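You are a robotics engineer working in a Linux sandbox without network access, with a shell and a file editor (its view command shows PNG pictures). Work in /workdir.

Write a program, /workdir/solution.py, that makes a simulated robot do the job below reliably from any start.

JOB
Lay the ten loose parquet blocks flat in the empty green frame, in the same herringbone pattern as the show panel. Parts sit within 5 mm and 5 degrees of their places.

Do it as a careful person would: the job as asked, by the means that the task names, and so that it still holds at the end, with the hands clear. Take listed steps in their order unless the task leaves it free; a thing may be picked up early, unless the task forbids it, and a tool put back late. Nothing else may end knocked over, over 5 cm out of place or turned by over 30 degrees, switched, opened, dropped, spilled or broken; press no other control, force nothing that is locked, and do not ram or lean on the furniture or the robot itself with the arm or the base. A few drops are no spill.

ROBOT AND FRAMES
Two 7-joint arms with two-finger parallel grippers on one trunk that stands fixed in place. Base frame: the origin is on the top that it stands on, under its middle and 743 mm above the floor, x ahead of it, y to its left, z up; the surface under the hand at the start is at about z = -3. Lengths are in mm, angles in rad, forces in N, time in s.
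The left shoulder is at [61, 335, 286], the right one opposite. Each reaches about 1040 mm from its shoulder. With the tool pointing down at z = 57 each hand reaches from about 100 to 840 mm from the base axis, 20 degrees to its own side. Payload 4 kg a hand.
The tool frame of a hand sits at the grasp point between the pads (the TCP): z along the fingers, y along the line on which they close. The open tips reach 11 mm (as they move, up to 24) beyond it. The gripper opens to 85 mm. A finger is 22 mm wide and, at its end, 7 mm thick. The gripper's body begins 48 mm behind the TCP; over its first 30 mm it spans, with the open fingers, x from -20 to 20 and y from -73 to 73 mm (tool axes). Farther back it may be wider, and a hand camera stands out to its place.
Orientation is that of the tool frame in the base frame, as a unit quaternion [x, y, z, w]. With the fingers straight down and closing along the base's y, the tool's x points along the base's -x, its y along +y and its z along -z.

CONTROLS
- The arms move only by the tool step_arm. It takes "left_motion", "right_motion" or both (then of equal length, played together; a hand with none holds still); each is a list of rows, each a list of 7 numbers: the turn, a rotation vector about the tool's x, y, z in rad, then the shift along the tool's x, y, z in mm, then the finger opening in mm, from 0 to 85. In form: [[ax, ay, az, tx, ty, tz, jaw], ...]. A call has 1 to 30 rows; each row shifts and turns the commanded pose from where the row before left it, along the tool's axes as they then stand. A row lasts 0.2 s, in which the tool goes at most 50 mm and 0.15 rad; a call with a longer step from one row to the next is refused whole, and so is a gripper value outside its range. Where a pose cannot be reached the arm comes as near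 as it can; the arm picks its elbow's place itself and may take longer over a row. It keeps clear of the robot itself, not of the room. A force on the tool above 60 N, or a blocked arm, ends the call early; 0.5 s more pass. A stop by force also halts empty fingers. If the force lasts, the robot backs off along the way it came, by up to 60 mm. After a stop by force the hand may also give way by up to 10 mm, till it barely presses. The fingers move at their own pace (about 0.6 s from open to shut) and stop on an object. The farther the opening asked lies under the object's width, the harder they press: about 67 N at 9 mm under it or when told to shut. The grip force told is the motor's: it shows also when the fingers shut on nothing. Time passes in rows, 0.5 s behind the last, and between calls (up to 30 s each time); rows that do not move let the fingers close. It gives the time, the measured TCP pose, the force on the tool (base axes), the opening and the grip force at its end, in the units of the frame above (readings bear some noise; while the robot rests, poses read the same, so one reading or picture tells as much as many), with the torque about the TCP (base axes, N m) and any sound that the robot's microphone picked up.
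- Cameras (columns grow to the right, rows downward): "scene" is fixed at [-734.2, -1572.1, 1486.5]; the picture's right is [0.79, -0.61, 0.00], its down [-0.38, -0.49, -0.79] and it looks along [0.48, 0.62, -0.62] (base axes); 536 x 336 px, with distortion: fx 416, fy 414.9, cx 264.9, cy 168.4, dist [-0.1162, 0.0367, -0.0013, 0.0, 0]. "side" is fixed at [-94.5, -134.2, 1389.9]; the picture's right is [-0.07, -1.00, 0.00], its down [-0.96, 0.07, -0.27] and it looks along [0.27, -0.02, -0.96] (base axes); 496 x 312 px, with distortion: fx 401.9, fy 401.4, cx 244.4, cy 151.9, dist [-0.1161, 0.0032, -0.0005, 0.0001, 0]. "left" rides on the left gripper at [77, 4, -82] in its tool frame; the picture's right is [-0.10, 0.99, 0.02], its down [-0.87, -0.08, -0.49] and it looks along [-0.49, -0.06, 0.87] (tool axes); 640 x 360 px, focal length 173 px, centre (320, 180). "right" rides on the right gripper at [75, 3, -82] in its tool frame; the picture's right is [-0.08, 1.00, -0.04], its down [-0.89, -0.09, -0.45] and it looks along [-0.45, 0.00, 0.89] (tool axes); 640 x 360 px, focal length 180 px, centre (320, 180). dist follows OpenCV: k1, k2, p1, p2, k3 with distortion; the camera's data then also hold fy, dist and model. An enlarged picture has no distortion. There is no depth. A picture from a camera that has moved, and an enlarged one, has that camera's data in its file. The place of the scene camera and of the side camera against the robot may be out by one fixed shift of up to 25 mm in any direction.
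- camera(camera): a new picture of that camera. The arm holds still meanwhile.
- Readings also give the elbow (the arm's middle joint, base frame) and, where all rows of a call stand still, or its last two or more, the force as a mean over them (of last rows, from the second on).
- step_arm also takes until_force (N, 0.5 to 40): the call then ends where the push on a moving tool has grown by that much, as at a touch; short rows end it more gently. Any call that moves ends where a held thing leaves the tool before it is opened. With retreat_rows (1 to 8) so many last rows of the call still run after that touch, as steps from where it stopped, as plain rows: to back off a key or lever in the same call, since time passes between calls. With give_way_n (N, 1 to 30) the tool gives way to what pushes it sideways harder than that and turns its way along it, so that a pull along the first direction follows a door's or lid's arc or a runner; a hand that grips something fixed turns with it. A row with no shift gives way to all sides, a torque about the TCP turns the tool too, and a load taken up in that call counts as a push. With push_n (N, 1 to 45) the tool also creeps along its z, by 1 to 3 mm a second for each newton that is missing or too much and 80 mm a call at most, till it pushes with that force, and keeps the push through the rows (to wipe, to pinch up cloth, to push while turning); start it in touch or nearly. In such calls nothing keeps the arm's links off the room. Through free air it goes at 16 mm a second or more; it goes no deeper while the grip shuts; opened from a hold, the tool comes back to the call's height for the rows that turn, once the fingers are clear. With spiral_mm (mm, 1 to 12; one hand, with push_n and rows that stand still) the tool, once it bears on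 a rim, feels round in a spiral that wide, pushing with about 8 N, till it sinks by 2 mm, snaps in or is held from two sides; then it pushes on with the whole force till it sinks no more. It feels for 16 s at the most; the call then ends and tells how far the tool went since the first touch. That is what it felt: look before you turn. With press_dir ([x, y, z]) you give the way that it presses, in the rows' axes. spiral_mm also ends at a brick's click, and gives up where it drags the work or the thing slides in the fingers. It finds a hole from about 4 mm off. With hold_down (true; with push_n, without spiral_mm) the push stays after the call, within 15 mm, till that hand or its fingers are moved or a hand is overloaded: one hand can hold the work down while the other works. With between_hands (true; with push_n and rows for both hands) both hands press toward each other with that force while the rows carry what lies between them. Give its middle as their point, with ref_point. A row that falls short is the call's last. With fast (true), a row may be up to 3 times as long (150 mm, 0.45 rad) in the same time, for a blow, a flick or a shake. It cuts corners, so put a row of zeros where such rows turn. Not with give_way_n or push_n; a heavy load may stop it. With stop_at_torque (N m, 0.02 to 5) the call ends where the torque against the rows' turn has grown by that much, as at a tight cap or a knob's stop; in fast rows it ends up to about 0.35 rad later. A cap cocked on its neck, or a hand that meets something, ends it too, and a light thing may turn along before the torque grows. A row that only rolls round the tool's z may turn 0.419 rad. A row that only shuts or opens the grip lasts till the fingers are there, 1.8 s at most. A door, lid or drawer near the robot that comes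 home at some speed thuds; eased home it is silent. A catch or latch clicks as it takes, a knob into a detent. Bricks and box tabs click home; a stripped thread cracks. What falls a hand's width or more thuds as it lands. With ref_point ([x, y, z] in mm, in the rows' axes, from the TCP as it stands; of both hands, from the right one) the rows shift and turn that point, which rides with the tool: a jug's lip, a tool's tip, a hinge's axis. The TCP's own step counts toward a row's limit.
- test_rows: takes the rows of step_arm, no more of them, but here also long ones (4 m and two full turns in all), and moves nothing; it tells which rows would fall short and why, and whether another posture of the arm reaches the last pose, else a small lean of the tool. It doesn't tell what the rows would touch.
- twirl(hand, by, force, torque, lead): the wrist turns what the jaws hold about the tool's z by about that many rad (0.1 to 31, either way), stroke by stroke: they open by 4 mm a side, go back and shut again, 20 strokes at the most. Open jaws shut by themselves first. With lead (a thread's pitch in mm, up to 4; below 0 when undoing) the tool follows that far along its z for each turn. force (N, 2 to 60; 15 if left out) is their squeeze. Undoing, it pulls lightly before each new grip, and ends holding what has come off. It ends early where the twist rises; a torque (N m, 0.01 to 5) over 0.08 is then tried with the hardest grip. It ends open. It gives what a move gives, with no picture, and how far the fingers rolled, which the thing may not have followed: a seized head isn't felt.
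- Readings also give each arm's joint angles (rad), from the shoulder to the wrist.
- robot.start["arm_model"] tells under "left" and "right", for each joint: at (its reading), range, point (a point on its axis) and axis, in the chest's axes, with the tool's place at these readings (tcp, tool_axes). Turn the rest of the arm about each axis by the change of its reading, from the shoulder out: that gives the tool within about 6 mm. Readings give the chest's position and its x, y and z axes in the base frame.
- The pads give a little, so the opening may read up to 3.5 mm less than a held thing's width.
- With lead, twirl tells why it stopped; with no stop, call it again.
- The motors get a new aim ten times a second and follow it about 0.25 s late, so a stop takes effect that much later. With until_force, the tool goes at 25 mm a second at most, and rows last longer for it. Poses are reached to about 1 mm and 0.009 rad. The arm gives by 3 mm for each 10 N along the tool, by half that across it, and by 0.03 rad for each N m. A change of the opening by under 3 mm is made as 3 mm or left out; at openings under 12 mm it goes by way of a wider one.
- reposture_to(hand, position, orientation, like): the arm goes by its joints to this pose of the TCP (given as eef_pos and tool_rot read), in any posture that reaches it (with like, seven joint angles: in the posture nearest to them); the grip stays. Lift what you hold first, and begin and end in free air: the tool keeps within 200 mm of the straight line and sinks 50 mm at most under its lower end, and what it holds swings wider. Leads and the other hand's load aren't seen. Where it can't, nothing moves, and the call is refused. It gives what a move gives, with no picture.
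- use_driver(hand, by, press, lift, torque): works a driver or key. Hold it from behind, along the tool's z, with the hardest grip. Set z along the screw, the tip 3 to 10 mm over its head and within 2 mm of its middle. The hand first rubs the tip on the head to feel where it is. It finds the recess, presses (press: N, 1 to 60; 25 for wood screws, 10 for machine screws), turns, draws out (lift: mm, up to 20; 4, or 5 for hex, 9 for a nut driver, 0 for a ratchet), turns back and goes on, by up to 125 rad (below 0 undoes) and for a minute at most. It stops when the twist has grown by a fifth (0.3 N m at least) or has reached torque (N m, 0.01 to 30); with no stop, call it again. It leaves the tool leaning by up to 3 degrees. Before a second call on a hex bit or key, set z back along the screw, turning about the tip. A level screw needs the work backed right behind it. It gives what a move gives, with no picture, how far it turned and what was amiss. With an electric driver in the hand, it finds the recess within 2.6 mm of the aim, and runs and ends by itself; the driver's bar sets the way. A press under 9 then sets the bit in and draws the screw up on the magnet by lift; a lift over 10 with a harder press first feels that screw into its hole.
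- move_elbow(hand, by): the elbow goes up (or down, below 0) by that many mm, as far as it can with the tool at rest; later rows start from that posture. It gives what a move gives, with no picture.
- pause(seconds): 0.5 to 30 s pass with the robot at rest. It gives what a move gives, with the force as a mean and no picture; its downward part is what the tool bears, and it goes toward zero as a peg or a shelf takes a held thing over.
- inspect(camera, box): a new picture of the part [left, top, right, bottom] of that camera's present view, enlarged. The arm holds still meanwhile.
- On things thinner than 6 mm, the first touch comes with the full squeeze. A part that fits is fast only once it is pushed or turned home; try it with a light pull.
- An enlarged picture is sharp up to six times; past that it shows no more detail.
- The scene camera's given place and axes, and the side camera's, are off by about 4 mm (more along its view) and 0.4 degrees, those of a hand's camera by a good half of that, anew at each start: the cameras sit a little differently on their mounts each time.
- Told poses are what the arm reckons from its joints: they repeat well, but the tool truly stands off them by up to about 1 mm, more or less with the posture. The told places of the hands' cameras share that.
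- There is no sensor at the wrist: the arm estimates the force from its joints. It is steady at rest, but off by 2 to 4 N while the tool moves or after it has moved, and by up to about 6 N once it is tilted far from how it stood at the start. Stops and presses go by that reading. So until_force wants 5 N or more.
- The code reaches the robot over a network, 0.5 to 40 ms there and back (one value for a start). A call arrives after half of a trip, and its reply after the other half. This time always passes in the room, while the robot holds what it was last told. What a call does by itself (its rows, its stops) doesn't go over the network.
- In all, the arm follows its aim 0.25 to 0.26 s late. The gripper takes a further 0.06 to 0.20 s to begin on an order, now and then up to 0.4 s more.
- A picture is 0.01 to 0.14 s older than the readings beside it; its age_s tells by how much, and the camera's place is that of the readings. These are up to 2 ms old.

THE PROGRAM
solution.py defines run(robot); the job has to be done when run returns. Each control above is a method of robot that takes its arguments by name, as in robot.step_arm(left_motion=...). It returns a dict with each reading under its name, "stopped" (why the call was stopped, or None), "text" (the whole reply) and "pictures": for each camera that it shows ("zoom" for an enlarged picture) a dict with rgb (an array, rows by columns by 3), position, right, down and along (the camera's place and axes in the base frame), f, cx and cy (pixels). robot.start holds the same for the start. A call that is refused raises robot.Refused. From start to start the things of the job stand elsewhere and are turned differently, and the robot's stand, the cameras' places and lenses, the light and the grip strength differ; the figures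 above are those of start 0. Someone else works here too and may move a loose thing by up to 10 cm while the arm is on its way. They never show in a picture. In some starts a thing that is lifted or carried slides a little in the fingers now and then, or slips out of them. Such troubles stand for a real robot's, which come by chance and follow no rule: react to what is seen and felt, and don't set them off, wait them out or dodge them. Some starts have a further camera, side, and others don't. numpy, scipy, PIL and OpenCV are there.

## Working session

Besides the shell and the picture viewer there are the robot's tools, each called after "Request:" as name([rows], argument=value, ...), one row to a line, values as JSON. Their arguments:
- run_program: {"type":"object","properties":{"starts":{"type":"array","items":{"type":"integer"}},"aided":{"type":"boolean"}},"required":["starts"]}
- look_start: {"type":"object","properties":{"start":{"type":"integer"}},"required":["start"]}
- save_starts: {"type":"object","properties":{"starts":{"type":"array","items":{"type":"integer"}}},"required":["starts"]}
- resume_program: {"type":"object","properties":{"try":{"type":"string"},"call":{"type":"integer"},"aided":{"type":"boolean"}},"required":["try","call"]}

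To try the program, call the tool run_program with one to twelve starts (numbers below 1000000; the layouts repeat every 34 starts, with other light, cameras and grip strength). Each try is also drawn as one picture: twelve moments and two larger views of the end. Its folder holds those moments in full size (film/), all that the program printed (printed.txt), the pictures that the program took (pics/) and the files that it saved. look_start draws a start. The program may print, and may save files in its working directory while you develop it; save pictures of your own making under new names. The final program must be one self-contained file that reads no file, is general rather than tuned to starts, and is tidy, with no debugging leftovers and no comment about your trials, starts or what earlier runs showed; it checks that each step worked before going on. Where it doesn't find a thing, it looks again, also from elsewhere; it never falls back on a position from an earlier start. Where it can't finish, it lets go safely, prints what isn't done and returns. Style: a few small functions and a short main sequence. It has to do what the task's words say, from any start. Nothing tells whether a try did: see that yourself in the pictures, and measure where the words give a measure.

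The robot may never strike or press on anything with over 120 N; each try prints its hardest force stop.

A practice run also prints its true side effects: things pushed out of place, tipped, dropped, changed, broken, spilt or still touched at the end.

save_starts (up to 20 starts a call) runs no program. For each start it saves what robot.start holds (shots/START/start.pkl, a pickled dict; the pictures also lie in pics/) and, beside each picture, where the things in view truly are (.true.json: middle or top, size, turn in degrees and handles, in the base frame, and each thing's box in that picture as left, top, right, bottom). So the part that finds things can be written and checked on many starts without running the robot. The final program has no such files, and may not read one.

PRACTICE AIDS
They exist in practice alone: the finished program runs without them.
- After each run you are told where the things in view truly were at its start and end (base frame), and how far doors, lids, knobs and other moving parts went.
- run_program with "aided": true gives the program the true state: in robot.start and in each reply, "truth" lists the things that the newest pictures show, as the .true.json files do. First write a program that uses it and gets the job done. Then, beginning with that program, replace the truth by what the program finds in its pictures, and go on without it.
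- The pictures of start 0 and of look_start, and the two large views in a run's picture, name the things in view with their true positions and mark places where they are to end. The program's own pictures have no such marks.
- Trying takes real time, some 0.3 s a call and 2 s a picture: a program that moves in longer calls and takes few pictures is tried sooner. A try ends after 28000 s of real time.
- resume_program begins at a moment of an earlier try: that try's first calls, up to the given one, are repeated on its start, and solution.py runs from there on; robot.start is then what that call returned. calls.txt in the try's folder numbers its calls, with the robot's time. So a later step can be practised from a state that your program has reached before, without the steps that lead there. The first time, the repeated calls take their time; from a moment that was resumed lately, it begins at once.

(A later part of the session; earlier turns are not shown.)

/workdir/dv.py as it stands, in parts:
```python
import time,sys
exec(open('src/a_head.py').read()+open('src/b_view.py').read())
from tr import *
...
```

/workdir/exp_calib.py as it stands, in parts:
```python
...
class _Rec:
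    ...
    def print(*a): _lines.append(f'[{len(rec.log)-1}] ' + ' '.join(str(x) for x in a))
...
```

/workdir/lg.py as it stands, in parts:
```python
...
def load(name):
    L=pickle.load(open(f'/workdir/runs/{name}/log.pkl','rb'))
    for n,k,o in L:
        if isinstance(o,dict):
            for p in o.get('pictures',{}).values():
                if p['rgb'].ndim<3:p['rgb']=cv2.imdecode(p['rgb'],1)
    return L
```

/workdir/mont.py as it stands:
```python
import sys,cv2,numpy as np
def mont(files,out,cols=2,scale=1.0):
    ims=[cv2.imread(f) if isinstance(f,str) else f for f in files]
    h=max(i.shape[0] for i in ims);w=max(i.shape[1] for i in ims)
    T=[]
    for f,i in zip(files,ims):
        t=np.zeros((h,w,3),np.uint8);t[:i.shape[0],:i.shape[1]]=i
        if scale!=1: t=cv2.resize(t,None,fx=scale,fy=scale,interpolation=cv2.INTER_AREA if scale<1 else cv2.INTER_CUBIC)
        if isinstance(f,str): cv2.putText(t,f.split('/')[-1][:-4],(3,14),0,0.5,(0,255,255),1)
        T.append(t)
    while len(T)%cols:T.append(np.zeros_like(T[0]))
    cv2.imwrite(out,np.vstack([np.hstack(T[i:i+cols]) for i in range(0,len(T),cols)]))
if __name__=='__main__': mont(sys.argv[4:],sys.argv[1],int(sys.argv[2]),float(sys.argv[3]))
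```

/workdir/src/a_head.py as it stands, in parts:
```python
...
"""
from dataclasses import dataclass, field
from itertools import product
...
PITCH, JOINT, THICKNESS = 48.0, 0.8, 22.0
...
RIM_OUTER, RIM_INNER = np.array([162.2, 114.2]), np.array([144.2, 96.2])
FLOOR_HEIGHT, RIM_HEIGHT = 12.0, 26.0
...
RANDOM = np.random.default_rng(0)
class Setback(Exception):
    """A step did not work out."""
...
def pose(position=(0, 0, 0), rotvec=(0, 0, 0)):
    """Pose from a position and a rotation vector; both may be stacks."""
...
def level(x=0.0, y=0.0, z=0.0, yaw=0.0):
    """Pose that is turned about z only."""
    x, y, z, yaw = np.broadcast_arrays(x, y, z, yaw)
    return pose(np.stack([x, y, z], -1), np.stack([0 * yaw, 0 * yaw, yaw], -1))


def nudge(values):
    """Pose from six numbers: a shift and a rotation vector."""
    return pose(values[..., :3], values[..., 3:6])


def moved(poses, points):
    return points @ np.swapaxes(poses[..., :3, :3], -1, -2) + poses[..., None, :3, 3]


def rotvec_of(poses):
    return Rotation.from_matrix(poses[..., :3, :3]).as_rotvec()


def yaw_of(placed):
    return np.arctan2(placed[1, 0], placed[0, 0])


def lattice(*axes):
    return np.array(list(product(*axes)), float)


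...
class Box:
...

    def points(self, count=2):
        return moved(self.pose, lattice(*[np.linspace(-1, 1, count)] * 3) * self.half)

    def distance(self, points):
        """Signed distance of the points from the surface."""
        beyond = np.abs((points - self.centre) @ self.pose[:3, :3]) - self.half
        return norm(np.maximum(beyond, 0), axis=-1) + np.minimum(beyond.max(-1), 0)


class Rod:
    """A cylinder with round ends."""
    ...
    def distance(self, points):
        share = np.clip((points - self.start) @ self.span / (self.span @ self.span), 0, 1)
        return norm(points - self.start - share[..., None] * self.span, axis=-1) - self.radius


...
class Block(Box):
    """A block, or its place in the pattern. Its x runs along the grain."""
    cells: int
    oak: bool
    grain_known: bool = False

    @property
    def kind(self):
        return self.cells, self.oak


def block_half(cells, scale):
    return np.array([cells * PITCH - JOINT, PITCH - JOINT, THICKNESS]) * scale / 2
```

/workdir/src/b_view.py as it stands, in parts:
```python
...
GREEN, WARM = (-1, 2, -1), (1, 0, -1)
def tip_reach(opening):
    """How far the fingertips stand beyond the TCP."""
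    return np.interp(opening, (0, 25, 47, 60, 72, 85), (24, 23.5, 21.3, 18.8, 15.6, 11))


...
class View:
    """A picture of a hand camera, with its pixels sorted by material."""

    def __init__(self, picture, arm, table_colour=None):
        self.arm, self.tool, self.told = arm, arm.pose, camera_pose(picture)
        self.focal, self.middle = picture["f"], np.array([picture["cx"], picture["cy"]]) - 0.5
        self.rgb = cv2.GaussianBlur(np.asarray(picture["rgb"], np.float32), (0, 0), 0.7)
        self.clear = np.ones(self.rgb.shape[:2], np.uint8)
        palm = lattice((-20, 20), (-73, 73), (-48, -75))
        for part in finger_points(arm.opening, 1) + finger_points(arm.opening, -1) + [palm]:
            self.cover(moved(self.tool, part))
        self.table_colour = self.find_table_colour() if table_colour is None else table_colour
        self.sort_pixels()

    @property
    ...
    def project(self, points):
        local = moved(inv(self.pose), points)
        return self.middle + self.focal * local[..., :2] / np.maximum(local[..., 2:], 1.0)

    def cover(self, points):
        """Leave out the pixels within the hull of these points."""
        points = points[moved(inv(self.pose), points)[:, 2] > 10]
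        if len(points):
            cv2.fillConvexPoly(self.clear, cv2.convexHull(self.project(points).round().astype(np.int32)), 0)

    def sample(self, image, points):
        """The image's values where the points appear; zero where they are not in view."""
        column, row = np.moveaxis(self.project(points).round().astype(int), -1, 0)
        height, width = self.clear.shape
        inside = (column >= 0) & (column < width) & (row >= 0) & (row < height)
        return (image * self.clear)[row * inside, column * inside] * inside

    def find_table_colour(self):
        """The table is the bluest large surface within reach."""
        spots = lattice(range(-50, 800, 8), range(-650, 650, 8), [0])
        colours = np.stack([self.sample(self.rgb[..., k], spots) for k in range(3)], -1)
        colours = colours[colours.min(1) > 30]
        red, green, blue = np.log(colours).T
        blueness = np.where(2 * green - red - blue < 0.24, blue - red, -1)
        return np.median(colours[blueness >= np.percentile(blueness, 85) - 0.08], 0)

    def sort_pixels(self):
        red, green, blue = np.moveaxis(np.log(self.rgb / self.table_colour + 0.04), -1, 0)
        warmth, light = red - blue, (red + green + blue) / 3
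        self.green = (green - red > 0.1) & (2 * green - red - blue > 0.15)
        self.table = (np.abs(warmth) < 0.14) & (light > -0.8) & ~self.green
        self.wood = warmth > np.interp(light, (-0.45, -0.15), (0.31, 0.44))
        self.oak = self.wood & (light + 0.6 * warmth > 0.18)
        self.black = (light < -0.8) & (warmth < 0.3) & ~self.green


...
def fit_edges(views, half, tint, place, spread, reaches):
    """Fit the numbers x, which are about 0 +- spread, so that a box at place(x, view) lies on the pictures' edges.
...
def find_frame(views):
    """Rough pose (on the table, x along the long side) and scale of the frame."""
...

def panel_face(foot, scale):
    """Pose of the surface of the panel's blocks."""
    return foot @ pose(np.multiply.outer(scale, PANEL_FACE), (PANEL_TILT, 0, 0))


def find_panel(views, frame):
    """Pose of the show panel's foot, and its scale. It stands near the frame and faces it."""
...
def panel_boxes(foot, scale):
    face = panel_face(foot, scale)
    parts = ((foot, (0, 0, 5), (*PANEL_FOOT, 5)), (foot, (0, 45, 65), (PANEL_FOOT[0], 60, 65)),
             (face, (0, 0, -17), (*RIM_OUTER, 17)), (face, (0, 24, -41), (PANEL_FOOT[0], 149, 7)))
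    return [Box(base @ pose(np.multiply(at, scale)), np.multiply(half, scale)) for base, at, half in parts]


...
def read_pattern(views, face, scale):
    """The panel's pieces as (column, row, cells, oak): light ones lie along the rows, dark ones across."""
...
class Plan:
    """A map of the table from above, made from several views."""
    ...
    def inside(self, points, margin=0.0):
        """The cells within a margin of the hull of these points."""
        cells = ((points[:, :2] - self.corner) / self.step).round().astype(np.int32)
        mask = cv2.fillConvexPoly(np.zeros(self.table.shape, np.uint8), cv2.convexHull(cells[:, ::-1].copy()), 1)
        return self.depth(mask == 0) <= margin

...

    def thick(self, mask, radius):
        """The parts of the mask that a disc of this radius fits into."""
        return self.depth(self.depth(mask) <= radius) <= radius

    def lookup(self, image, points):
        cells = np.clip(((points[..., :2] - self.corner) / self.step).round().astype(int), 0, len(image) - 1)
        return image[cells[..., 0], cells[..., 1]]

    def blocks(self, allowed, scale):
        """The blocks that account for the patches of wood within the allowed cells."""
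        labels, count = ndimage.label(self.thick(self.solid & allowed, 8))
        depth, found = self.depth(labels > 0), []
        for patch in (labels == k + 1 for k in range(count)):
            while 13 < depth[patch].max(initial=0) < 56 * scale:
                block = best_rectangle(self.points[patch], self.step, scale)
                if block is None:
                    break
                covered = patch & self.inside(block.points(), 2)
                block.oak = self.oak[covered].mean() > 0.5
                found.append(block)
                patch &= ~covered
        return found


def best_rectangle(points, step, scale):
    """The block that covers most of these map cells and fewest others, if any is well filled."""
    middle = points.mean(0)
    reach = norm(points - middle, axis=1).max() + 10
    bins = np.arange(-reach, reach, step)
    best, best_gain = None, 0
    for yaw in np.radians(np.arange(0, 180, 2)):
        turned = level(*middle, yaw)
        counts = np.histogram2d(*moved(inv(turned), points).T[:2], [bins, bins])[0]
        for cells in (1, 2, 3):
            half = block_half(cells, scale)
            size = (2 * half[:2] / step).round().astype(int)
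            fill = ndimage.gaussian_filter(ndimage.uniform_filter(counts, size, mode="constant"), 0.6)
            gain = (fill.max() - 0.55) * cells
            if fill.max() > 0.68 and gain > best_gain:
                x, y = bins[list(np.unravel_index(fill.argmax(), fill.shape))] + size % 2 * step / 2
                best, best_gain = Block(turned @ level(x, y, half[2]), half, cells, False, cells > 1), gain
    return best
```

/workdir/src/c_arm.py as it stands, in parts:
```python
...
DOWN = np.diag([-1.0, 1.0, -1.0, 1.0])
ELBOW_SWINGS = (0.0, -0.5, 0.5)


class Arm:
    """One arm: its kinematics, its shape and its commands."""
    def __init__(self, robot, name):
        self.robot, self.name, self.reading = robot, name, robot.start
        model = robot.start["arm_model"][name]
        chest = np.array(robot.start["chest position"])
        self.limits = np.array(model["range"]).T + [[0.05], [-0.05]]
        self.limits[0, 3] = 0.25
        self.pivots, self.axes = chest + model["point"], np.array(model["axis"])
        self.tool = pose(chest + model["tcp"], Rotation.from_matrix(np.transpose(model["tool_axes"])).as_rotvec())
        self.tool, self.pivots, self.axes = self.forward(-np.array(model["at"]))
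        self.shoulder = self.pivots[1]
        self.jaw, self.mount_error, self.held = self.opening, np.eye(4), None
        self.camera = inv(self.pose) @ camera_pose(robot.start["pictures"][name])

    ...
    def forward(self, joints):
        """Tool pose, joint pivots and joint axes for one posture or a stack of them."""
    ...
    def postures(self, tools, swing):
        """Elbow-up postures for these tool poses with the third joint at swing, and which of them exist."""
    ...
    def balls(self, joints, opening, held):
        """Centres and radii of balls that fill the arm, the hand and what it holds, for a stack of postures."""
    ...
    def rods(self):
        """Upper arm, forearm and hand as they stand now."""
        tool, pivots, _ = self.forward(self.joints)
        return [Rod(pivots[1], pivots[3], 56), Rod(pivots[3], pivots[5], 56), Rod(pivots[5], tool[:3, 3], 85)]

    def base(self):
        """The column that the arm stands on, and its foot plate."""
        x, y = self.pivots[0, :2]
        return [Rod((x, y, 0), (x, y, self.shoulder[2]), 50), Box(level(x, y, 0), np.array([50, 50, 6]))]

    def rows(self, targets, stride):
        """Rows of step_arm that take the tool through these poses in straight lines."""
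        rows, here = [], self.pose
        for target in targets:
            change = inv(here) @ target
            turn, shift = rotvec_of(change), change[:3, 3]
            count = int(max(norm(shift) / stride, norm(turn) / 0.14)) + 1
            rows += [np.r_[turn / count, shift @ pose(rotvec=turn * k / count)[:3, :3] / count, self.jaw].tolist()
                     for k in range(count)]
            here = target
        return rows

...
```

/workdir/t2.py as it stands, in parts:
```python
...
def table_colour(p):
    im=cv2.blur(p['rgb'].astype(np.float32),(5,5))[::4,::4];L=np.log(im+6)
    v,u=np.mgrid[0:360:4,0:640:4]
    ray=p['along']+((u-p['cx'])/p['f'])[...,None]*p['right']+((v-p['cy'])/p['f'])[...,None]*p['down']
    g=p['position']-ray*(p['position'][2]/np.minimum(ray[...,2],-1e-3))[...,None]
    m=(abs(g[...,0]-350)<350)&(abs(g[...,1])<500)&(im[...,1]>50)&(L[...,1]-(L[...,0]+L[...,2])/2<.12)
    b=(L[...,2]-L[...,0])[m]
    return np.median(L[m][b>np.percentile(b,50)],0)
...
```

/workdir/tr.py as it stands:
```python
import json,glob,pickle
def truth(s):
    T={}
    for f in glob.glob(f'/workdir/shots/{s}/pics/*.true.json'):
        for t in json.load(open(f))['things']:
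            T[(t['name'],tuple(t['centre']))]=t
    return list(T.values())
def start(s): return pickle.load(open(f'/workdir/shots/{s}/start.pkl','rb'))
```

```bash
cd /workdir && python3 - <<'E'
s=open('src/b_view.py').read()
s=s.replace('''    """A picture of a hand camera, with its pixels sorted by material."""

    def __init__(self, picture, arm, table_colour=None):''','''    """A picture of a hand camera."""

    def __init__(self, picture, arm):''')
s=s.replace('''        self.table_colour = self.find_table_colour() if table_colour is None else table_colour
        self.sort_pixels()
''','')
s=s.replace("def find_table_colour(self)","def table_colour(self)")
s=s.replace('''    def sort_pixels(self):
        red, green, blue = np.moveaxis(np.log(self.rgb / self.table_colour + 0.04), -1, 0)''','''    def sort_pixels(self):
        """Tell the materials apart by how their colours differ from the table's."""
        red, green, blue = np.moveaxis(np.log(self.rgb / self.table_colour() + 0.04), -1, 0)''')
s=s.replace("        self.black = (light < -0.8) & (warmth < 0.3) & ~self.green\n","")
s=s.replace('''def panel_face(foot, scale):''','''def calibrate(views, arms, frame, scale):
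    """Fit the frame and the cameras' seats on their mounts together. Returns the frame's pose and scale."""
    def place(x, view):
        error = nudge(x[5:].reshape(2, 6)[arms.index(view.arm)])
        sized = frame @ level(*x[:4]) @ np.diag([scale + x[4]] * 3 + [1]) @ level(z=RIM_HEIGHT / 2)
        return view.pose @ inv(view.pose @ error) @ sized

    spread = [5, 5, 5, 0.03, 0.03] + [2.5, 2.5, 3.5, 0.004, 0.004, 0.004] * 2
    x, agreement = fit_edges(views, (*RIM_OUTER, RIM_HEIGHT / 2), GREEN, place, spread, (24, 10, 4, 3))
    if agreement < 0.5:
        raise Setback("the green frame could not be measured")
    for arm, error in zip(arms, x[5:].reshape(2, 6)):
        arm.mount_error = arm.mount_error @ nudge(error)
    return frame @ level(*x[:4]), scale + x[4]


def fit_box(views, box, tint, spread, reaches=(14, 6, 3, 2)):
    """The pose near the box's own that fits the views best, and the share of its outline that agrees."""
    x, agreement = fit_edges(views, box.half, tint, lambda x, _: box.pose @ nudge(x), spread, reaches)
    return box.pose @ nudge(x), agreement


def grain_runs_across(view, block):
    """Whether the streaks on the block's top run along its y."""
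    steps = np.linspace(-0.8, 0.8, 80)
    spots = moved(block.pose, lattice(steps, steps, [1]) * block.half)
    face = np.ma.masked_equal(view.sample(view.rgb.sum(2), spots).reshape(80, 80), 0)
    along, across = (np.ma.std((part[3:] - part[:-3]).mean(1)) for part in (face.T, face))
    return across > along


def panel_face(foot, scale):''')
a=s.index("    def blocks(self, allowed");b=s.index("def best_rectangle")
s=s[:a]+'''    def blocks(self, allowed, scale):
        """The blocks that account for the patches of wood within the allowed cells."""
        labels, count = ndimage.label(self.thick(self.solid, 8))
        depth, found = self.depth(labels > 0), []
        for patch in (labels == k for k in np.unique(labels[allowed])[1:]):
            while 11 < depth[patch].max(initial=0) < 56 * scale and allowed[patch].mean() > 0.8:
                block = best_rectangle(self.points[patch], self.step, scale)
                if block is None:
                    break
                covered = patch & self.inside(block.points(), 2)
                block.oak = self.oak[covered].mean() > 0.5
                found.append(block)
                patch &= ~covered
        return found


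'''+s[b:]
s=s.replace("labels, count = ndimage.label(self.thick(self.solid, 8))","labels = ndimage.label(self.thick(self.solid, 8))[0]")
s=s.replace('''    def thick(self''','''    def signed_depth(self, mask):
        return self.depth(mask) - self.depth(~mask)

    def thick(self''')
s=s.replace("half, cells, False, cells > 1), gain","half, cells, False), gain")
open('src/b_view.py','w').write(s)

s=open('src/a_head.py').read()
s=s.replace("    grain_known: bool = False\n","").replace("dataclass, field","dataclass, replace")
s=s.replace('''    def points(self, count=2):
        return moved(self.pose''','''    def carried_by(self, base):
        return replace(self, pose=base @ self.pose)

    def points(self, count=2):
        return moved(self.pose''')
open('src/a_head.py','w').write(s)

s=open('src/c_arm.py').read()
s=s.replace('''ELBOW_SWINGS = (0.0, -0.5, 0.5)
''','''TIP_RADIUS = 3.5


def fingertips(opening):
    """The middles of the four rounded corners at the fingers' ends, in the tool frame."""
    side = opening / 2 + TIP_RADIUS
    return lattice((-7.5, 7.5), (-side, side), [tip_reach(opening) - TIP_RADIUS])


def tip_height(tools, opening):
    """Height of the fingers' lowest point."""
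    return moved(tools, fingertips(opening))[..., 2].min(-1) - TIP_RADIUS
''')
s=s.replace("        self.jaw, self.mount_error, self.held = self.opening, np.eye(4), None","        self.aim, self.jaw, self.mount_error, self.held = self.pose, min(self.opening, 85.0), np.eye(4), None")
a=s.index("    def rows(self")
s=s[:a]+'''    def rows(self, target, stride=35.0, twist=0.14):
        """Rows of step_arm that take the tool straight to this pose."""
        change = inv(self.aim) @ target
        turn, shift = rotvec_of(change), change[:3, 3]
        count = min(int(max(norm(shift) / stride, norm(turn) / twist)) + 1, 30)
        rows = [np.r_[turn / count, shift @ pose(rotvec=turn * k / count)[:3, :3] / count, self.jaw]
                for k in range(count)]
        return {self.name + "_motion": np.round(rows, 6).tolist()}

    def command(self, control, target, **arguments):
        """Run one control and tell whether it ran to its end."""
        try:
            self.reading = control(**arguments)
        except self.robot.Refused as refusal:
            raise Setback(f"the {self.name} arm refused: {refusal}") from refusal
        arrived = not self.reading["stopped"]
        self.aim = target if arrived else self.pose
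        if self.held and self.opening < self.jaw + 5:
            self.held = None
            raise Setback(f"a block slipped out of the {self.name} hand")
        return arrived

    def can_reach(self, target):
        return "every row is in reach" in self.robot.test_rows(**self.rows(target))["text"]

    def move(self, target, **pace):
        if not self.command(self.robot.step_arm, target, **self.rows(target, **pace)):
            raise Setback(f"the {self.name} arm was stopped: {self.reading['stopped']}")

    def feel(self, target, force=6.0, stride=1.5):
        """Move slowly toward the target and tell whether something was touched on the way."""
        way = (target - self.aim)[:3, 3]
        if self.command(self.robot.step_arm, target, **self.rows(target, stride), until_force=force):
            return False
        self.aim = pose(way * ((self.pose - target)[:3, 3] @ way) / (way @ way)) @ target
        return True

    def rise(self, height):
        self.move(level(z=height) @ self.aim)

    def set_jaw(self, opening):
        self.jaw = float(opening)
        self.move(self.aim)

    def take_posture(self, joints):
        tool = self.forward(joints)[0]
        if not self.command(self.robot.reposture_to, tool, hand=self.name, position=tool[:3, 3].tolist(),
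                            orientation=Rotation.from_matrix(tool[:3, :3]).as_quat().tolist(), like=joints.tolist()):
            raise Setback(f"the {self.name} arm was stopped: {self.reading['stopped']}")

    def look(self):
        return View(self.robot.camera(camera=self.name)["pictures"][self.name], self)

    def look_closer(self, view, box):
        """An enlarged view of a box that the present view shows."""
        size = np.array(view.clear.shape[::-1])
        pixels = np.clip(view.project(box.points()), 0, size)
        extent = size * np.clip(((np.ptp(pixels, axis=0) + 24) / size).max(), 1 / 6, 1)
        corner = np.clip((pixels.min(0) + pixels.max(0) - extent) / 2, 0, size - extent)
        reply = self.robot.inspect(camera=self.name, box=np.r_[corner, corner + extent].round().tolist())
        return View(reply["pictures"]["zoom"], self)


'''
open('src/c_arm.py','w').write(s)
E
cat > src/d_site.py <<'E'
# ---------------------------------------------------------------- what is known of the room

POST = [Rod((0, 0, 0), (0, 0, 45), 50), Box(level(-26, 0, 96), np.array([96, 26, 14])),
        Rod((-2, 0, 105), (-258, 0, 905), 22)]


class Site:
    """The arms, the table and the things on it."""

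    def __init__(self, robot):
        self.arms = [Arm(robot, name) for name in ("left", "right")]
        self.frame, self.scale = level(), 1.0
        self.panel, self.slots, self.laid, self.loose, self.failures = [], [], [], [], []
        self.plan = self.bare = self.free = self.from_tall = self.from_edge = None

    @property
    def table(self):
        return self.frame[2, 3]

    @property
    def width(self):
        return (PITCH - JOINT) * self.scale

    def frame_part(self, x, y, half, height):
        return Box(self.frame @ pose(np.multiply((x, y, height / 2), self.scale)),
                   np.multiply((*half, height / 2), self.scale))

    def frame_box(self):
        return self.frame_part(0, 0, RIM_OUTER, RIM_HEIGHT)

    def low_things(self):
        (x, y), wall = (RIM_OUTER + RIM_INNER) / 2, (RIM_OUTER - RIM_INNER)[0] / 2
        parts = [self.frame_part(0, 0, RIM_OUTER, FLOOR_HEIGHT)]
        for side in (-1, 1):
            parts += [self.frame_part(side * x, 0, (wall, RIM_OUTER[1]), RIM_HEIGHT),
                      self.frame_part(0, side * y, (RIM_OUTER[0], wall), RIM_HEIGHT)]
        return parts + self.loose + [slot.carried_by(self.frame) for slot in self.laid]

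    def robot_parts(self, arm):
        """The parts of the robot that stand still while this arm moves."""
        return POST + [part for each in self.arms for part in each.base() + (each.rods() if each is not arm else [])]

    def clearances(self, arm, joints, opening, held):
        """For each posture, the room to low things, to tall things, and to what may stand where no table is seen."""
        centres, radii = arm.balls(joints, opening, held)
        height = centres[..., 2] - self.table
        tall = np.min([thing.distance(centres) for thing in self.panel + self.robot_parts(arm)], 0)
        if self.plan is None:
            low = unknown = height - UNSEEN_HEIGHT
        else:
            low = np.min([height] + [thing.distance(centres) for thing in self.low_things()], 0)
            unknown = np.minimum(self.plan.lookup(self.from_edge, centres),
                                 np.maximum(self.plan.lookup(self.from_tall, centres), height - CLUTTER_HEIGHT))
        return (np.stack([low, tall, unknown], 1) - radii).min(2)

    def study(self, arm):
        """A view from where the hand stands, sorted by material and without the robot."""
        view = arm.look()
        for part in self.robot_parts(arm) + arm.rods()[:2]:
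            view.cover(part.points(8))
        view.sort_pixels()
        return view

    def read_panel(self, views):
        foot, size = find_panel(views, self.frame)
        if (inv(self.frame) @ foot)[1, 3] < 0:
            self.frame = self.frame @ level(yaw=np.pi)
        self.panel, self.slots = panel_boxes(foot, size), []
        for column, row, cells, oak in laying_order(read_pattern(views, panel_face(foot, size), size)):
            centre = np.multiply((column * PITCH, row * PITCH, FLOOR_HEIGHT + THICKNESS / 2), self.scale)
            self.slots.append(Block(level(*centre, 0 if oak else np.pi / 2), block_half(cells, self.scale), cells, oak))

    def track_frame(self, views):
        """Measure the frame anew. Returns its pose with the height at which these views see it."""
        box = self.frame_box()
        seen, agreement = fit_box(views, box, GREEN, (4, 4, 1.5, 0.001, 0.001, 0.02))
        if agreement < 0.45:
            raise Setback("the frame is not where it was")
        change = inv(box.pose) @ seen
        self.frame = self.frame @ level(*change[:2, 3], 0, yaw_of(change))
        return seen @ level(z=-box.half[2])

    def map_table(self, views):
        """Find the loose blocks, the free parts of the table and its edges."""
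        for view, box in product(views, self.panel):
            view.cover(box.points(9))
        plan = self.plan = Plan(views, (350, 0), 1000, 3, self.table, self.table + THICKNESS * self.scale)
        standing = self.panel + POST[:2] + [part for arm in self.arms for part in arm.base()]
        known = np.any([plan.inside(thing.points(), 10) for thing in standing + [self.frame_box()]], 0)
        self.bare = plan.table if self.bare is None else self.bare | plan.table
        self.from_edge = plan.signed_depth(plan.inside(plan.points[plan.thick(self.bare, 30) | known]))
        self.loose = []
        for block in plan.blocks(self.from_edge > 0, self.scale):
            block.pose, agreement = fit_box(views, block, WARM, (4, 4, 0.1, 1e-4, 1e-4, 0.1), (3, 2))
            if agreement > 0.5:
                self.loose.append(block)
                known |= plan.inside(block.points(), 10)
        self.free = plan.depth(~plan.thick(~plan.table & ~known, 12))
        self.from_tall = plan.signed_depth(~plan.thick(~self.bare & ~known, 30))


def laying_order(pieces):
    """The pieces in such an order that each one can be pushed toward the first corner against those before it."""
    def rests_on(piece, other):
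        reach = sum(np.array((cells, 1) if oak else (1, cells)) for _, _, cells, oak in (piece, other)) / 2
        return other is not piece and (np.abs(np.subtract(piece[:2], other[:2]) - 0.25) < reach).all()

    order, left = [], list(pieces)
    while left:
        order.append(min(left, key=lambda piece: (sum(rests_on(piece, other) for other in left), sum(piece[:2]))))
        left.remove(order[-1])
    return order


E
cat > src/e_plan.py <<'E'
# ---------------------------------------------------------------- planning

HOVER, FINGER_PLAY, GRIP_HEIGHT = 58.0, 15.0, 13.5
WANTED_ROOM, NEEDED_ROOM = np.array([12.0, 25.0, 15.0]), np.array([1.5, 6.0, -200.0])
ROOM_COSTS, RELAY_COST = np.array([0.3, 0.2, 0.04]), 6.0
PARKED = (0.2, -0.05, 0.0, 0.9, 0.0, 1.9)
HALF_TURNS = level(yaw=(0, np.pi))


def waypoints(arm, start, goal):
    """Postures that a route may pass: the direct way at several heights, and upright ones all about."""
    direct = np.linspace(start, goal, 5)
    lifted = (level(z=(0, 40, 120, 220, 330))[:, None] @ arm.forward(direct)[0]).reshape(-1, 4, 4)
    above, exist = arm.postures(lifted, np.tile(direct[:, 2], 5))
    headings, radii = RANDOM.uniform(-2.4, 2.4, 120), RANDOM.uniform(250, 700, 120)
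    spots = level(*arm.shoulder[:2], RANDOM.choice((110, 110, 250, 400), 120), headings) @ level(radii) @ DOWN
    about = arm.postures(spots, 0.0)[0]
    about[:, 6] = np.clip(RANDOM.choice(direct[:, 6], 120) + RANDOM.normal(0, 0.5, 120), *arm.limits[:, 6])
    return np.vstack([above[exist], about[((about >= arm.limits[0]) & (about <= arm.limits[1])).all(1)]])


def route(site, arm, goal, wanted):
    """Postures that lead to the goal with this much room to everything, or None."""
    ends = np.array([arm.joints, goal])
    room_at_ends = site.clearances(arm, ends, arm.opening, arm.held)

    def clear(joints):
        away = np.abs(joints[:, None] - ends).max(2, keepdims=True)
        asked = np.minimum(wanted, (room_at_ends + away * (50, 30, 0)).min(1)) - (1, 1, 10)
        return (site.clearances(arm, joints, arm.opening, arm.held) >= asked).all(1)

    nodes = waypoints(arm, *ends)
    nodes = np.vstack([ends, nodes[clear(nodes)]])
    spans = np.abs(nodes[:, None] - nodes).max(2)
    costs = spans + 0.4 + bool(arm.held) * arm.forward(nodes)[0][:, 2, 3] / 100
    checked = set()
    for _ in range(150):
        path, onward = [0], dijkstra(costs, indices=1, return_predecessors=True)[1]
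        while path[-1] not in (1, -9999):
            path.append(onward[path[-1]])
        if path[-1] != 1:
            break
        for a, b in set(zip(path, path[1:])) - checked:
            if not all(clear(np.linspace(nodes[a], nodes[b], int(spans[a, b] / step) + 3)).all()
                       for step in (0.2, 0.025)):
                costs[a, b] = costs[b, a] = np.inf
                break
            checked.add((a, b))
        else:
            return nodes[path]
    return None


def travel(site, arm, goal):
    """Take the arm to this posture, with the other one parked."""
    for other in site.arms:
        if other is not arm and other.pose[2, 3] < 550:
            follow_route(site, other, np.r_[PARKED, np.clip(other.joints[6], -2.1, 2.1)])
    follow_route(site, arm, goal)


def follow_route(site, arm, goal):
    for wanted in (WANTED_ROOM, (WANTED_ROOM + NEEDED_ROOM) / 2):
        path = route(site, arm, goal, wanted)
        if path is not None:
            for start, end in zip(path, path[1:]):
                for joints in np.linspace(start, end, int(np.abs(end - start)[:6].max() / 1.1) + 2)[1:]:
                    arm.take_posture(joints)
            return
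    raise Setback(f"no clear way was found for the {arm.name} arm")


def rate(site, arm, tools, opening, held=None):
    """How awkward it is to come down to each tool pose (infinite if it can't be done), and the posture above it."""
    best, hovers = np.full(len(tools), np.inf), np.zeros((len(tools), 7))
    for swing in (0.0, -0.5, 0.5):
        (low, low_exists), (high, high_exists) = (arm.postures(level(z=z) @ tools, swing) for z in (0, HOVER))
        open_ = np.flatnonzero(low_exists & high_exists & (np.abs(high - low).max(1) < 0.7) & (best > 3))
        if not len(open_):
            continue
        way = np.linspace(low[open_], high[open_], 3)
        room = np.min([site.clearances(arm, joints, opening, held) for joints in way], 0)
        slack = np.minimum(way - arm.limits[0], arm.limits[1] - way).min(0)
        cost = np.maximum(WANTED_ROOM - room, 0) @ ROOM_COSTS + 5 * np.maximum(0.2 - slack, 0).sum(1) + abs(swing)
        better = (room >= NEEDED_ROOM).all(1) & (cost < best[open_])
        best[open_[better]], hovers[open_[better]] = cost[better], high[open_[better]]
    for failed_arm, failed in site.failures:
        there = norm((tools - failed)[:, :2, 3], axis=1) < 45
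        alike = (failed_arm is arm) & (norm(rotvec_of(inv(failed) @ tools), axis=1) < 0.15)
        best += there * (1.5 + 6 * alike)
    return best, hovers


def grips_on(site, block):
    """Tool poses in a block's own frame from which the fingers take it by its upper part, and their costs."""
    turns = np.arange(0, 6, np.pi / 2 if block.cells == 1 else np.pi)
    shifts = np.unique(np.array([-12, 0, 12]) * (block.cells - 1))
    turn, lean, tilt, shift = lattice(turns, np.linspace(-0.72, 0.72, 9), np.linspace(-0.2, 0.2, 5), shifts).T
    turned = level(yaw=turn) @ pose(rotvec=np.outer(tilt, (1, 0, 0))) @ pose(rotvec=np.outer(lean, (0, 1, 0))) @ DOWN
    tips = moved(turned, fingertips(site.width)).reshape(-1, 2, 2, 3).mean(2)
    weights = np.exp(-tips[..., 2:] / 5)
    x, y, _ = ((tips * weights).sum(1) / weights.sum(1)).T
    height = GRIP_HEIGHT * site.scale - np.abs(tilt) * site.width - block.half[2]
    grips = level(shift - x, -y, height - tip_height(turned, site.width)) @ turned
    return grips, 3 * np.abs(lean) + 4 * lean ** 2 + 25 * np.abs(tilt) + np.abs(shift) / 15


def laying_costs(site, arm, slot, grips):
    """For each grip and either way round: how awkward it is to lay a block in the slot, and the posture above it."""
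    heights = tip_height(grips, site.width) + slot.half[2]
    tools = site.frame @ slot.pose @ HALF_TURNS @ (level(z=2 * slot.half[2] - heights + 6) @ grips)[:, None]
    costs, hovers = rate(site, arm, tools.reshape(-1, 4, 4), site.width)
    unfit = (heights < 10.5 * site.scale) | (np.abs(grips[:, 2, 1]) > 0.05)
    return np.where(unfit[:, None], np.inf, costs.reshape(-1, 2)), hovers.reshape(-1, 2, 7)


def choose_pick(site, slot):
    """The easiest arm, block, grip and posture above it for filling this slot."""
    grips, grip_costs = grips_on(site, slot)
    best, choice = np.inf, None
    for arm in site.arms:
        onward = np.minimum(laying_costs(site, arm, slot, grips)[0].min(1), RELAY_COST + 2)
        for block in (block for block in site.loose if block.kind == slot.kind):
            costs, hovers = rate(site, arm, block.pose @ grips, site.width + FINGER_PLAY)
            costs += grip_costs + onward + 0.1 * np.abs(hovers - arm.joints).max(1)
            if costs.min() < best:
                best, choice = costs.min(), (arm, block, grips[costs.argmin()], hovers[costs.argmin()])
    if choice is None:
        raise Setback("no block of the kind that comes next is seen within reach")
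    return choice


def free_spots(site, block):
    """Poses on the table where this block can lie with room all round."""
    x, y, yaw = lattice(range(100, 700, 30), range(-600, 601, 30), np.arange(12) * np.pi / 6).T
    spots = level(x, y, site.table + block.half[2], yaw)
    points = moved(spots, lattice(np.linspace(-1, 1, 7), (-1, 0, 1), [-1]) * block.half)
    things = site.low_things() + site.panel + POST
    room = np.min([site.plan.lookup(site.free, points)] + [thing.distance(points) for thing in things], (0, 2))
    return RANDOM.permutation(spots[room > 25])[:500]


def choose_spot(site, arm, slot):
    """A free spot for the held block from where it is easy to take to the slot, and the posture above it."""
    spots = free_spots(site, slot)
    costs, hovers = rate(site, arm, level(z=12) @ spots @ inv(arm.held.pose), site.width + FINGER_PLAY, arm.held)
    spots, hovers, costs = (values[np.isfinite(costs)] for values in (spots, hovers, costs))
    if not len(spots):
        raise Setback("there is no free spot within reach")
    grips, grip_costs = grips_on(site, slot)
    onward = np.full(len(spots), 30.0)
    for taker in site.arms:
        laying = laying_costs(site, taker, slot, grips)[0].min(1) + grip_costs
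        for k in np.argsort(laying)[:2]:
            onward = np.minimum(onward, laying[k] + rate(site, taker, spots @ grips[k], site.width + FINGER_PLAY)[0])
    best = np.argmin(costs + onward + 0.3 * np.abs(hovers - arm.joints).max(1))
    return spots[best], hovers[best]


E
cat > src/f_work.py <<'E'
# ---------------------------------------------------------------- the work

LOOKOUTS = ((340, 170, 400), (330, 400, 420), (480, 100, 370), (220, 80, 400))


def look_around(site, attempt):
    """Views all round from above the table. Yields each one while the hand still stands there."""
    x, y, z = LOOKOUTS[attempt % len(LOOKOUTS)]
    for arm in sorted(site.arms, key=lambda arm: arm.pose[2, 3]):
        joints = arm.postures(level([x], np.copysign(y, arm.shoulder[1]), z) @ DOWN, 0.0)[0][0]
        joints[6] = np.copysign(2.1, arm.joints[6])
        travel(site, arm, joints)
        yield site.study(arm)
        for _ in range(2):
            arm.move(arm.aim @ level(yaw=-joints[6] * np.sign(arm.axes[6, 2])), twist=0.4)
            yield site.study(arm)


def get_bearings(site, attempt):
    """Find the frame, the pattern and the blocks."""
    views = list(look_around(site, attempt))
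    site.frame, site.scale = find_frame(views)
    closer = [view.arm.look_closer(view, site.frame_box()) for view in look_around(site, attempt)
              if view.sample(1, site.frame_box().points()).any()]
    site.frame, site.scale = calibrate(closer, site.arms, site.frame, site.scale)
    site.read_panel(views)
    site.map_table(views)


def feel_height(site):
    """Touch the frame's floor, to tie the heights that the cameras see to the fingertips."""
    x, y, yaw = lattice((-70, 0, 70), (-30, 0, 30), np.arange(4) * np.pi / 2).T
    floor = FLOOR_HEIGHT * site.scale
    tools = site.frame @ level(x, y, floor + tip_reach(site.width) + 14, yaw) @ DOWN
    rated = [(arm, *rate(site, arm, tools, site.width)) for arm in site.arms]
    arm, costs, hovers = min(rated, key=lambda option: option[1].min() + option[0].pose[2, 3] / 1000)
    best = np.argmin(costs + np.hypot(x, y) / 100)
    if np.isinf(costs[best]):
        raise Setback("the frame is out of reach")
    travel(site, arm, hovers[best])
    arm.set_jaw(site.width)
    arm.move(tools[best])
    if not arm.feel(level(z=-26) @ tools[best], force=7):
        raise Setback("the floor of the frame was not felt")
    error = level(z=tip_height(arm.pose, site.width) - site.table - floor)
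    print("DEV height error", error[2, 3])
    site.frame = error @ site.frame
    site.loose, site.panel = ([box.carried_by(error) for box in boxes] for boxes in (site.loose, site.panel))
    for each in site.arms:
        each.mount_error = inv(error @ each.camera) @ each.camera @ each.mount_error
    arm.rise(HOVER)


def measure_held(arm, view):
    """Find how the block sits between the pads."""
    about = arm.pose @ pose(arm.held.centre)
    rest = pose(-arm.held.centre) @ arm.held.pose
    x, agreement = fit_edges([view], arm.held.half, WARM, lambda x, _: about @ nudge(x) @ rest,
                             (6, 0.7, 3, 0.006, 0.1, 0.006), (12, 6, 3, 2))
    print("DEV held", x[:3], x[3:] * 57.3, round(agreement, 2))
    arm.held.pose = inv(arm.pose) @ about @ nudge(x) @ rest
    view.cover(arm.held.carried_by(arm.pose).points())


def between_pads(block):
    """The block, given in the tool frame, as it comes to sit when the pads close on it."""
    axis = max((sign * block.pose[:3, k] for sign in (-1, 1) for k in range(3)), key=lambda axis: axis[1])
    return block.carried_by(pose(block.centre * (1, 0, 1), np.cross(axis, (0, 1, 0))) @ pose(-block.centre))


def pick(site, arm, block, grip, hover):
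    site.failures.append((arm, block.pose @ grip))
    travel(site, arm, hover)
    arm.set_jaw(site.width + FINGER_PLAY)
    view = arm.look()
    seen, agreement = fit_box([view], block, WARM, (6, 6, 0.3, 1e-4, 1e-4, 0.1))
    print("DEV pick", arm.name, block.kind, block.centre, (inv(block.pose) @ seen)[:3, 3], round(agreement, 2), "lean", grip[:2, 2], "shift", grip[0, 3].round())
    if agreement < 0.7:
        raise Setback("a block is not where it was")
    block.pose = seen
    tool = block.pose @ grip
    if block.cells == 1 and grain_runs_across(arm.look_closer(view, block), block):
        block.pose = block.pose @ level(yaw=np.pi / 2)
    if not arm.can_reach(tool):
        raise Setback("a block is out of reach")
    arm.move(level(z=22) @ tool)
    if arm.feel(tool, force=10, stride=5):
        raise Setback("the fingers met something beside a block")
    arm.set_jaw(site.width - 15)
    if abs(arm.opening - site.width + 1) > 4:
        raise Setback("the fingers missed a block")
    site.failures.pop()
    site.loose.remove(block)
    arm.held = between_pads(block.carried_by(inv(arm.pose)))
    arm.rise(HOVER)
    measure_held(arm, arm.look())


def let_go(arm):
    arm.held = None
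    arm.set_jaw(min(arm.opening + 9, 85))


def set_aside(site, arm, slot):
    """Put the held block down on the table, to take it anew."""
    spot, hover = choose_spot(site, arm, slot)
    print("DEV aside", spot[:2, 3])
    site.failures.append((arm, spot @ inv(arm.held.pose)))
    travel(site, arm, hover)
    measure_held(arm, arm.look())
    tool = spot @ inv(arm.held.pose)
    arm.move(level(z=30) @ tool)
    if arm.feel(level(z=5) @ tool, force=10, stride=5) or not arm.feel(level(z=-7) @ tool):
        raise Setback("the table was not felt where a block was to be put down")
    site.failures.pop()
    site.loose.append(replace(arm.held, pose=spot))
    let_go(arm)
    arm.rise(HOVER)


def ease_in(site, arm, slot, seated):
    """Lower the held block a little off its slot, and slide it up against its neighbours.

    Where it is the last of a line, it has to be slid while it is still above the rim.
    """
    axes, thickness = site.frame[:3, :3], 2 * slot.half[2]
    offset = np.array([4.0, 4.0, thickness + 5])

    def push(axis, limit, expected, relief):
        arm.move(pose(axes @ offset) @ seated)
        offset[axis] = limit
        for force in (5.5, 8.0):
            touched = arm.feel(pose(axes @ offset) @ seated, force, stride=1.2)
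            reached = (arm.pose - seated)[:3, 3] @ axes[:, axis]
            print("DEV  push", axis, touched, round(reached, 1), "of", round(expected, 1), arm.reading[arm.name + "_force"])
            if reached < expected:
                offset[axis] = reached + relief
                return
        raise Setback("something is in the way of a block")

    last = slot.points()[:, :2].max(0) > (RIM_INNER - PITCH / 2) * site.scale
    if last.any():
        above_rim = (RIM_HEIGHT - FLOOR_HEIGHT) * site.scale + 2.5
        push(2, above_rim, above_rim + 2, 0.0)
    for axis in np.flatnonzero(last):
        push(axis, -6.5, 2.0, 0.6)
    tips_on_top = slot.half[2] - tip_height(inv(arm.held.pose), site.width)
    push(2, -1.0, tips_on_top + 2.5, 1.2)
    for axis in np.flatnonzero(~last):
        push(axis, -6.5, 2.0, 0.4)
    arm.move(pose(axes @ offset) @ seated)


def press_home(site, arm, slot):
    """Press on the laid block with the fingertips, and feel that it lies at the right height."""
    top = slot.carried_by(site.frame).points()[:, 2].max()
    arm.rise(top + 16 - tip_height(arm.aim, arm.jaw))
    arm.set_jaw(24)
    arm.feel(level(z=top - 6 - tip_height(arm.aim, arm.jaw)) @ arm.aim, force=8, stride=2.5)
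    error = tip_height(arm.pose, arm.jaw) - top
    print("DEV  press", round(error, 1))
    arm.rise(HOVER / 2)
    if abs(error) > 3:
        raise Setback("a block does not lie flat in the frame")


def lay(site, arm, slot):
    """Lay the held block in the slot. Returns False if that can't be done with the present grip."""
    costs, hovers = (values[0] for values in laying_costs(site, arm, slot, inv(arm.held.pose)[None]))
    best = np.argmin(costs + 0.3 * np.abs(hovers - arm.joints).max(1))
    print("DEV lay", slot.centre, costs, "tips", (tip_height(inv(arm.held.pose), site.width) + slot.half[2]).round(1))
    if np.isinf(costs[best]):
        return False
    travel(site, arm, hovers[best])
    view = arm.look()
    measure_held(arm, view)
    seated = site.track_frame([view]) @ slot.pose @ HALF_TURNS[best] @ inv(arm.held.pose)
    site.failures.append((arm, seated))
    if not arm.can_reach(seated):
        return False
    ease_in(site, arm, slot, seated)
    site.failures.pop()
    let_go(arm)
    press_home(site, arm, slot)
    site.laid.append(slot)
    return True


def lift_hands(site, height):
    for arm in site.arms:
        lacking = height - tip_height(arm.pose, arm.opening)
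        if lacking > 0:
            if not arm.held and arm.jaw < arm.opening - 3:
                let_go(arm)
            arm.rise(lacking)


def take_stock(site, slot, attempt):
    """Free the hands and see anew where everything is."""
    lift_hands(site, site.table + 70)
    for arm in site.arms:
        if arm.held:
            set_aside(site, arm, slot)
    views = list(look_around(site, attempt))
    site.track_frame(views)
    site.map_table(views)
    print("DEV loose", len(site.loose), "laid", len(site.laid))


def fill(site, slot):
    """Get a block into the slot, by way of the table where one grip won't do."""
    setbacks, in_doubt = 0, False
    for _ in range(12):
        try:
            if in_doubt:
                take_stock(site, slot, setbacks - 1)
            in_doubt = False
            arm, *rest = choose_pick(site, slot)
            pick(site, arm, *rest)
            if lay(site, arm, slot):
                return
            set_aside(site, arm, slot)
        except Setback as setback:
            print(f"Trying again: {setback}")
            setbacks, in_doubt = setbacks + 1, True
            if setbacks > 3:
                break
    raise Setback("a block could not be laid")


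def run(robot):
    site = Site(robot)
    try:
        lift_hands(site, UNSEEN_HEIGHT + 50)
        get_bearings(site, 0)
        print("DEV loose", len(site.loose), site.frame[:3, 3], site.scale)
        feel_height(site)
        for slot in site.slots:
            fill(site, slot)
        list(look_around(site, 0))
        print("DEV done")
    except Setback as setback:
        print(f"Not done: {setback}")
E
sed -i 's/^POST = \[Rod/UNSEEN_HEIGHT, CLUTTER_HEIGHT = 310.0, 140.0\nPOST = [Rod/' src/d_site.py
cat > build.sh <<'E'
#!/bin/sh
cd /workdir
if [ "$1" = final ]; then cat src/[a-y]_*.py | grep -v '"DEV' > solution.py; else cat src/*.py > solution.py; fi
python3 -m py_compile solution.py
E
chmod +x build.sh; ./build.sh
cat > t11.py <<'E'
import time,sys,glob,pickle
exec(''.join(open(f).read() for f in sorted(glob.glob('src/[a-y]_*.py'))))
from tr import *
from mont import mont
np.set_printoptions(precision=2,suppress=True,linewidth=200)
class R:pass
out=[]
fb=fit_box
def fit_box(v,b,*a):
    p,q=fb(v,b,*a)
    if isinstance(b,Block):
        t=min([t for t in T if 'block' in t['name']],key=lambda t:norm(t['centre']-b.centre))
        ok=(('smoked' not in t['name'])==b.oak) and ['square','short','long'][b.cells-1] in t['name']
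        print(f"{norm((t['centre']-p[:3,3])[:2]):.0f}/{(np.degrees(yaw_of(p))-t['yaw']+45)%90-45:.0f}/{q:.2f}"+('' if ok else '!!'),end=' ')
    return p,q
for s in (3,4,5,10,12,14,16,21,24,27,28,33):
    T=truth(s);t0=time.time();r=R();r.start=start(s);site=Site(r);V=[]
    for h,rd,p in pickle.load(open(f'runs/005_start{s}/log.pkl','rb')):
        for a in site.arms:a.reading=rd
        r.camera=lambda camera:{'pictures':{h:p}}
        V.append(site.study(site.arms[h=='right']))
    g=lambda n:[t for t in T if n in t['name']][0]
    site.frame,site.scale=calibrate(V,site.arms,*find_frame(V));site.read_panel(V);P=site.panel[0]
    print(s,site.frame[:2,3]-g('frame')['centre'][:2],P.centre[:2]-g('panel')['centre'][:2],round((np.degrees(yaw_of(P.pose))-g('panel')['yaw']+180)%360-180,1),round(P.half[0]*2-g('panel')['size'][0],1),end=' ')
    site.map_table(V);print(len(site.loose),round(time.time()-t0,1));M=site.plan
    im=np.zeros(M.table.shape+(3,),np.uint8);im[site.from_edge>0]=60;im[M.table]=(200,120,60);im[M.solid]=(0,0,150);im[M.solid&M.oak]=(0,200,255);im[site.from_tall<0]//=2;im[abs(site.from_edge)<4]=(0,255,0)
    for b in site.loose:cv2.polylines(im,[cv2.convexHull(((b.points()[:,:2]-M.corner)/M.step)[:,::-1].round().astype(np.int32))],True,(255,255,255))
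    out.append(im[::-1,::-1][50:-70].copy())
print([(s.centre[:2]/48/site.scale+(2.5,1.5)).round(1).tolist() for s in site.slots])
mont(out,'v/m.png',4,.6)
E
python3 t11.py
```

```text
3 [1.08 0.93] [ 7.22 -1.81] -1.9 12.6 1/0/0.86 1/0/0.99 1/0/0.99 1/0/0.99 3/0/0.96 1/0/0.96 2/1/0.86 4/1/0.78 3/0/0.89 3/-0/0.95 10 4.6
4 [ 0.87 -2.54] [-10.12  -0.74] -0.9 -1.3 47/1/0.71!! 4/-0/0.76 11/-1/0.83 2/-0/0.82 12/-0/0.81 2/-0/0.84 1/-1/0.69 12/0/0.83 2/0/0.74 3/-1/0.72 10 4.2
5 [1.01 0.12] [-0.66  0.45] 0.2 5.9 3/-0/0.82 0/0/0.98 1/-0/0.98 1/-0/0.98 0/-0/0.91 1/-0/0.83 1/-0/0.98 1/-0/0.94 2/-1/0.84 1/0/0.95 10 4.4
10 [-0.44  1.46] [-6.32  4.46] 0.2 1.1 4/0/0.87 2/-0/0.98 2/0/0.87 2/-0/0.99 3/-1/0.73 1/-0/0.97 3/-0/0.91 1/0/0.80 1/-0/0.83 2/-1/0.85 10 4.4
12 [-0.87 -0.18] [-1.25 -2.55] -0.5 6.6 2/-0/0.90 1/0/0.97 1/0/0.81 1/0/0.84 2/-1/0.94 2/-1/0.86 3/-0/0.90 2/0/0.99 8 4.2
14 [ 1.51 -1.53] [-12.3   -1.72] 1.9 -8.9 12/0/0.76 5/-0/0.76 11/0/0.91 3/-0/0.66 2/-0/0.75 10/0/0.83 1/-1/0.50 5/0/0.72 9/0/0.78 8 4.1
16 [-0.34  0.31] [1.46 2.2 ] -0.8 5.9 2/1/0.92 2/-0/0.97 2/1/0.79 0/0/0.89 1/0/0.75 1/0/0.97 1/-0/0.87 1/0/0.92 1/0/0.95 9 4.0
21 [-1.28 -4.54] [-14.67  -0.28] 2.4 -6.4 8/1/0.63 5/0/0.86 12/0/0.65 2/0/0.88 5/0/0.76 13/-1/0.94 1/-0/0.67 11/2/0.81 7/-0/0.82 14/1/0.82 10 4.2
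24 [-0.92 -1.38] [-0.36 -6.79] 0.1 0.3 5/-1/0.85 4/-0/0.81 3/-1/0.63 1/-0/0.89 2/-0/0.73 4/0/0.95 2/0/0.71 3/-0/0.71 5/0/0.88 5/1/0.81 10 4.1
27 [1.63 6.64] [-15.59   6.05] -2.0 -17.5 30/0/0.63 7/3/0.45 6/-0/0.71 20/-0/0.74 5/-0/0.43 22/-0/0.77 29/-1/0.88 24/-0/0.59 10/3/0.36 264/11/0.76!! 7 4.2
28 [ 0.37 -0.9 ] [-10.37   0.51] -0.1 6.6 5/-0/0.77 2/-1/0.58 4/-1/0.86 3/-0/0.69 2/1/0.73 9/-0/0.93 2/-0/0.54 6/1/0.86 7/0/0.93 10/-1/0.78 10 4.2
33 [ 2.82 -1.62] [-7.34 -0.27] -0.7 -2.2 10/-0/0.74 8/0/0.61 9/0/0.98 7/-0/0.58 5/-0/0.59 9/-0/0.86 6/-0/0.69 5/-0/0.62 4/-1/0.54 10/-1/0.75 306/18/0.43!! 10 4.3
[[1.0, 0.0], [0.0, 2.0], [3.0, 0.0], [2.0, 1.0], [1.0, 2.5], [4.0, 0.5], [3.0, 2.0], [2.0, 3.0], [5.0, 1.0], [4.0, 3.0]]
```

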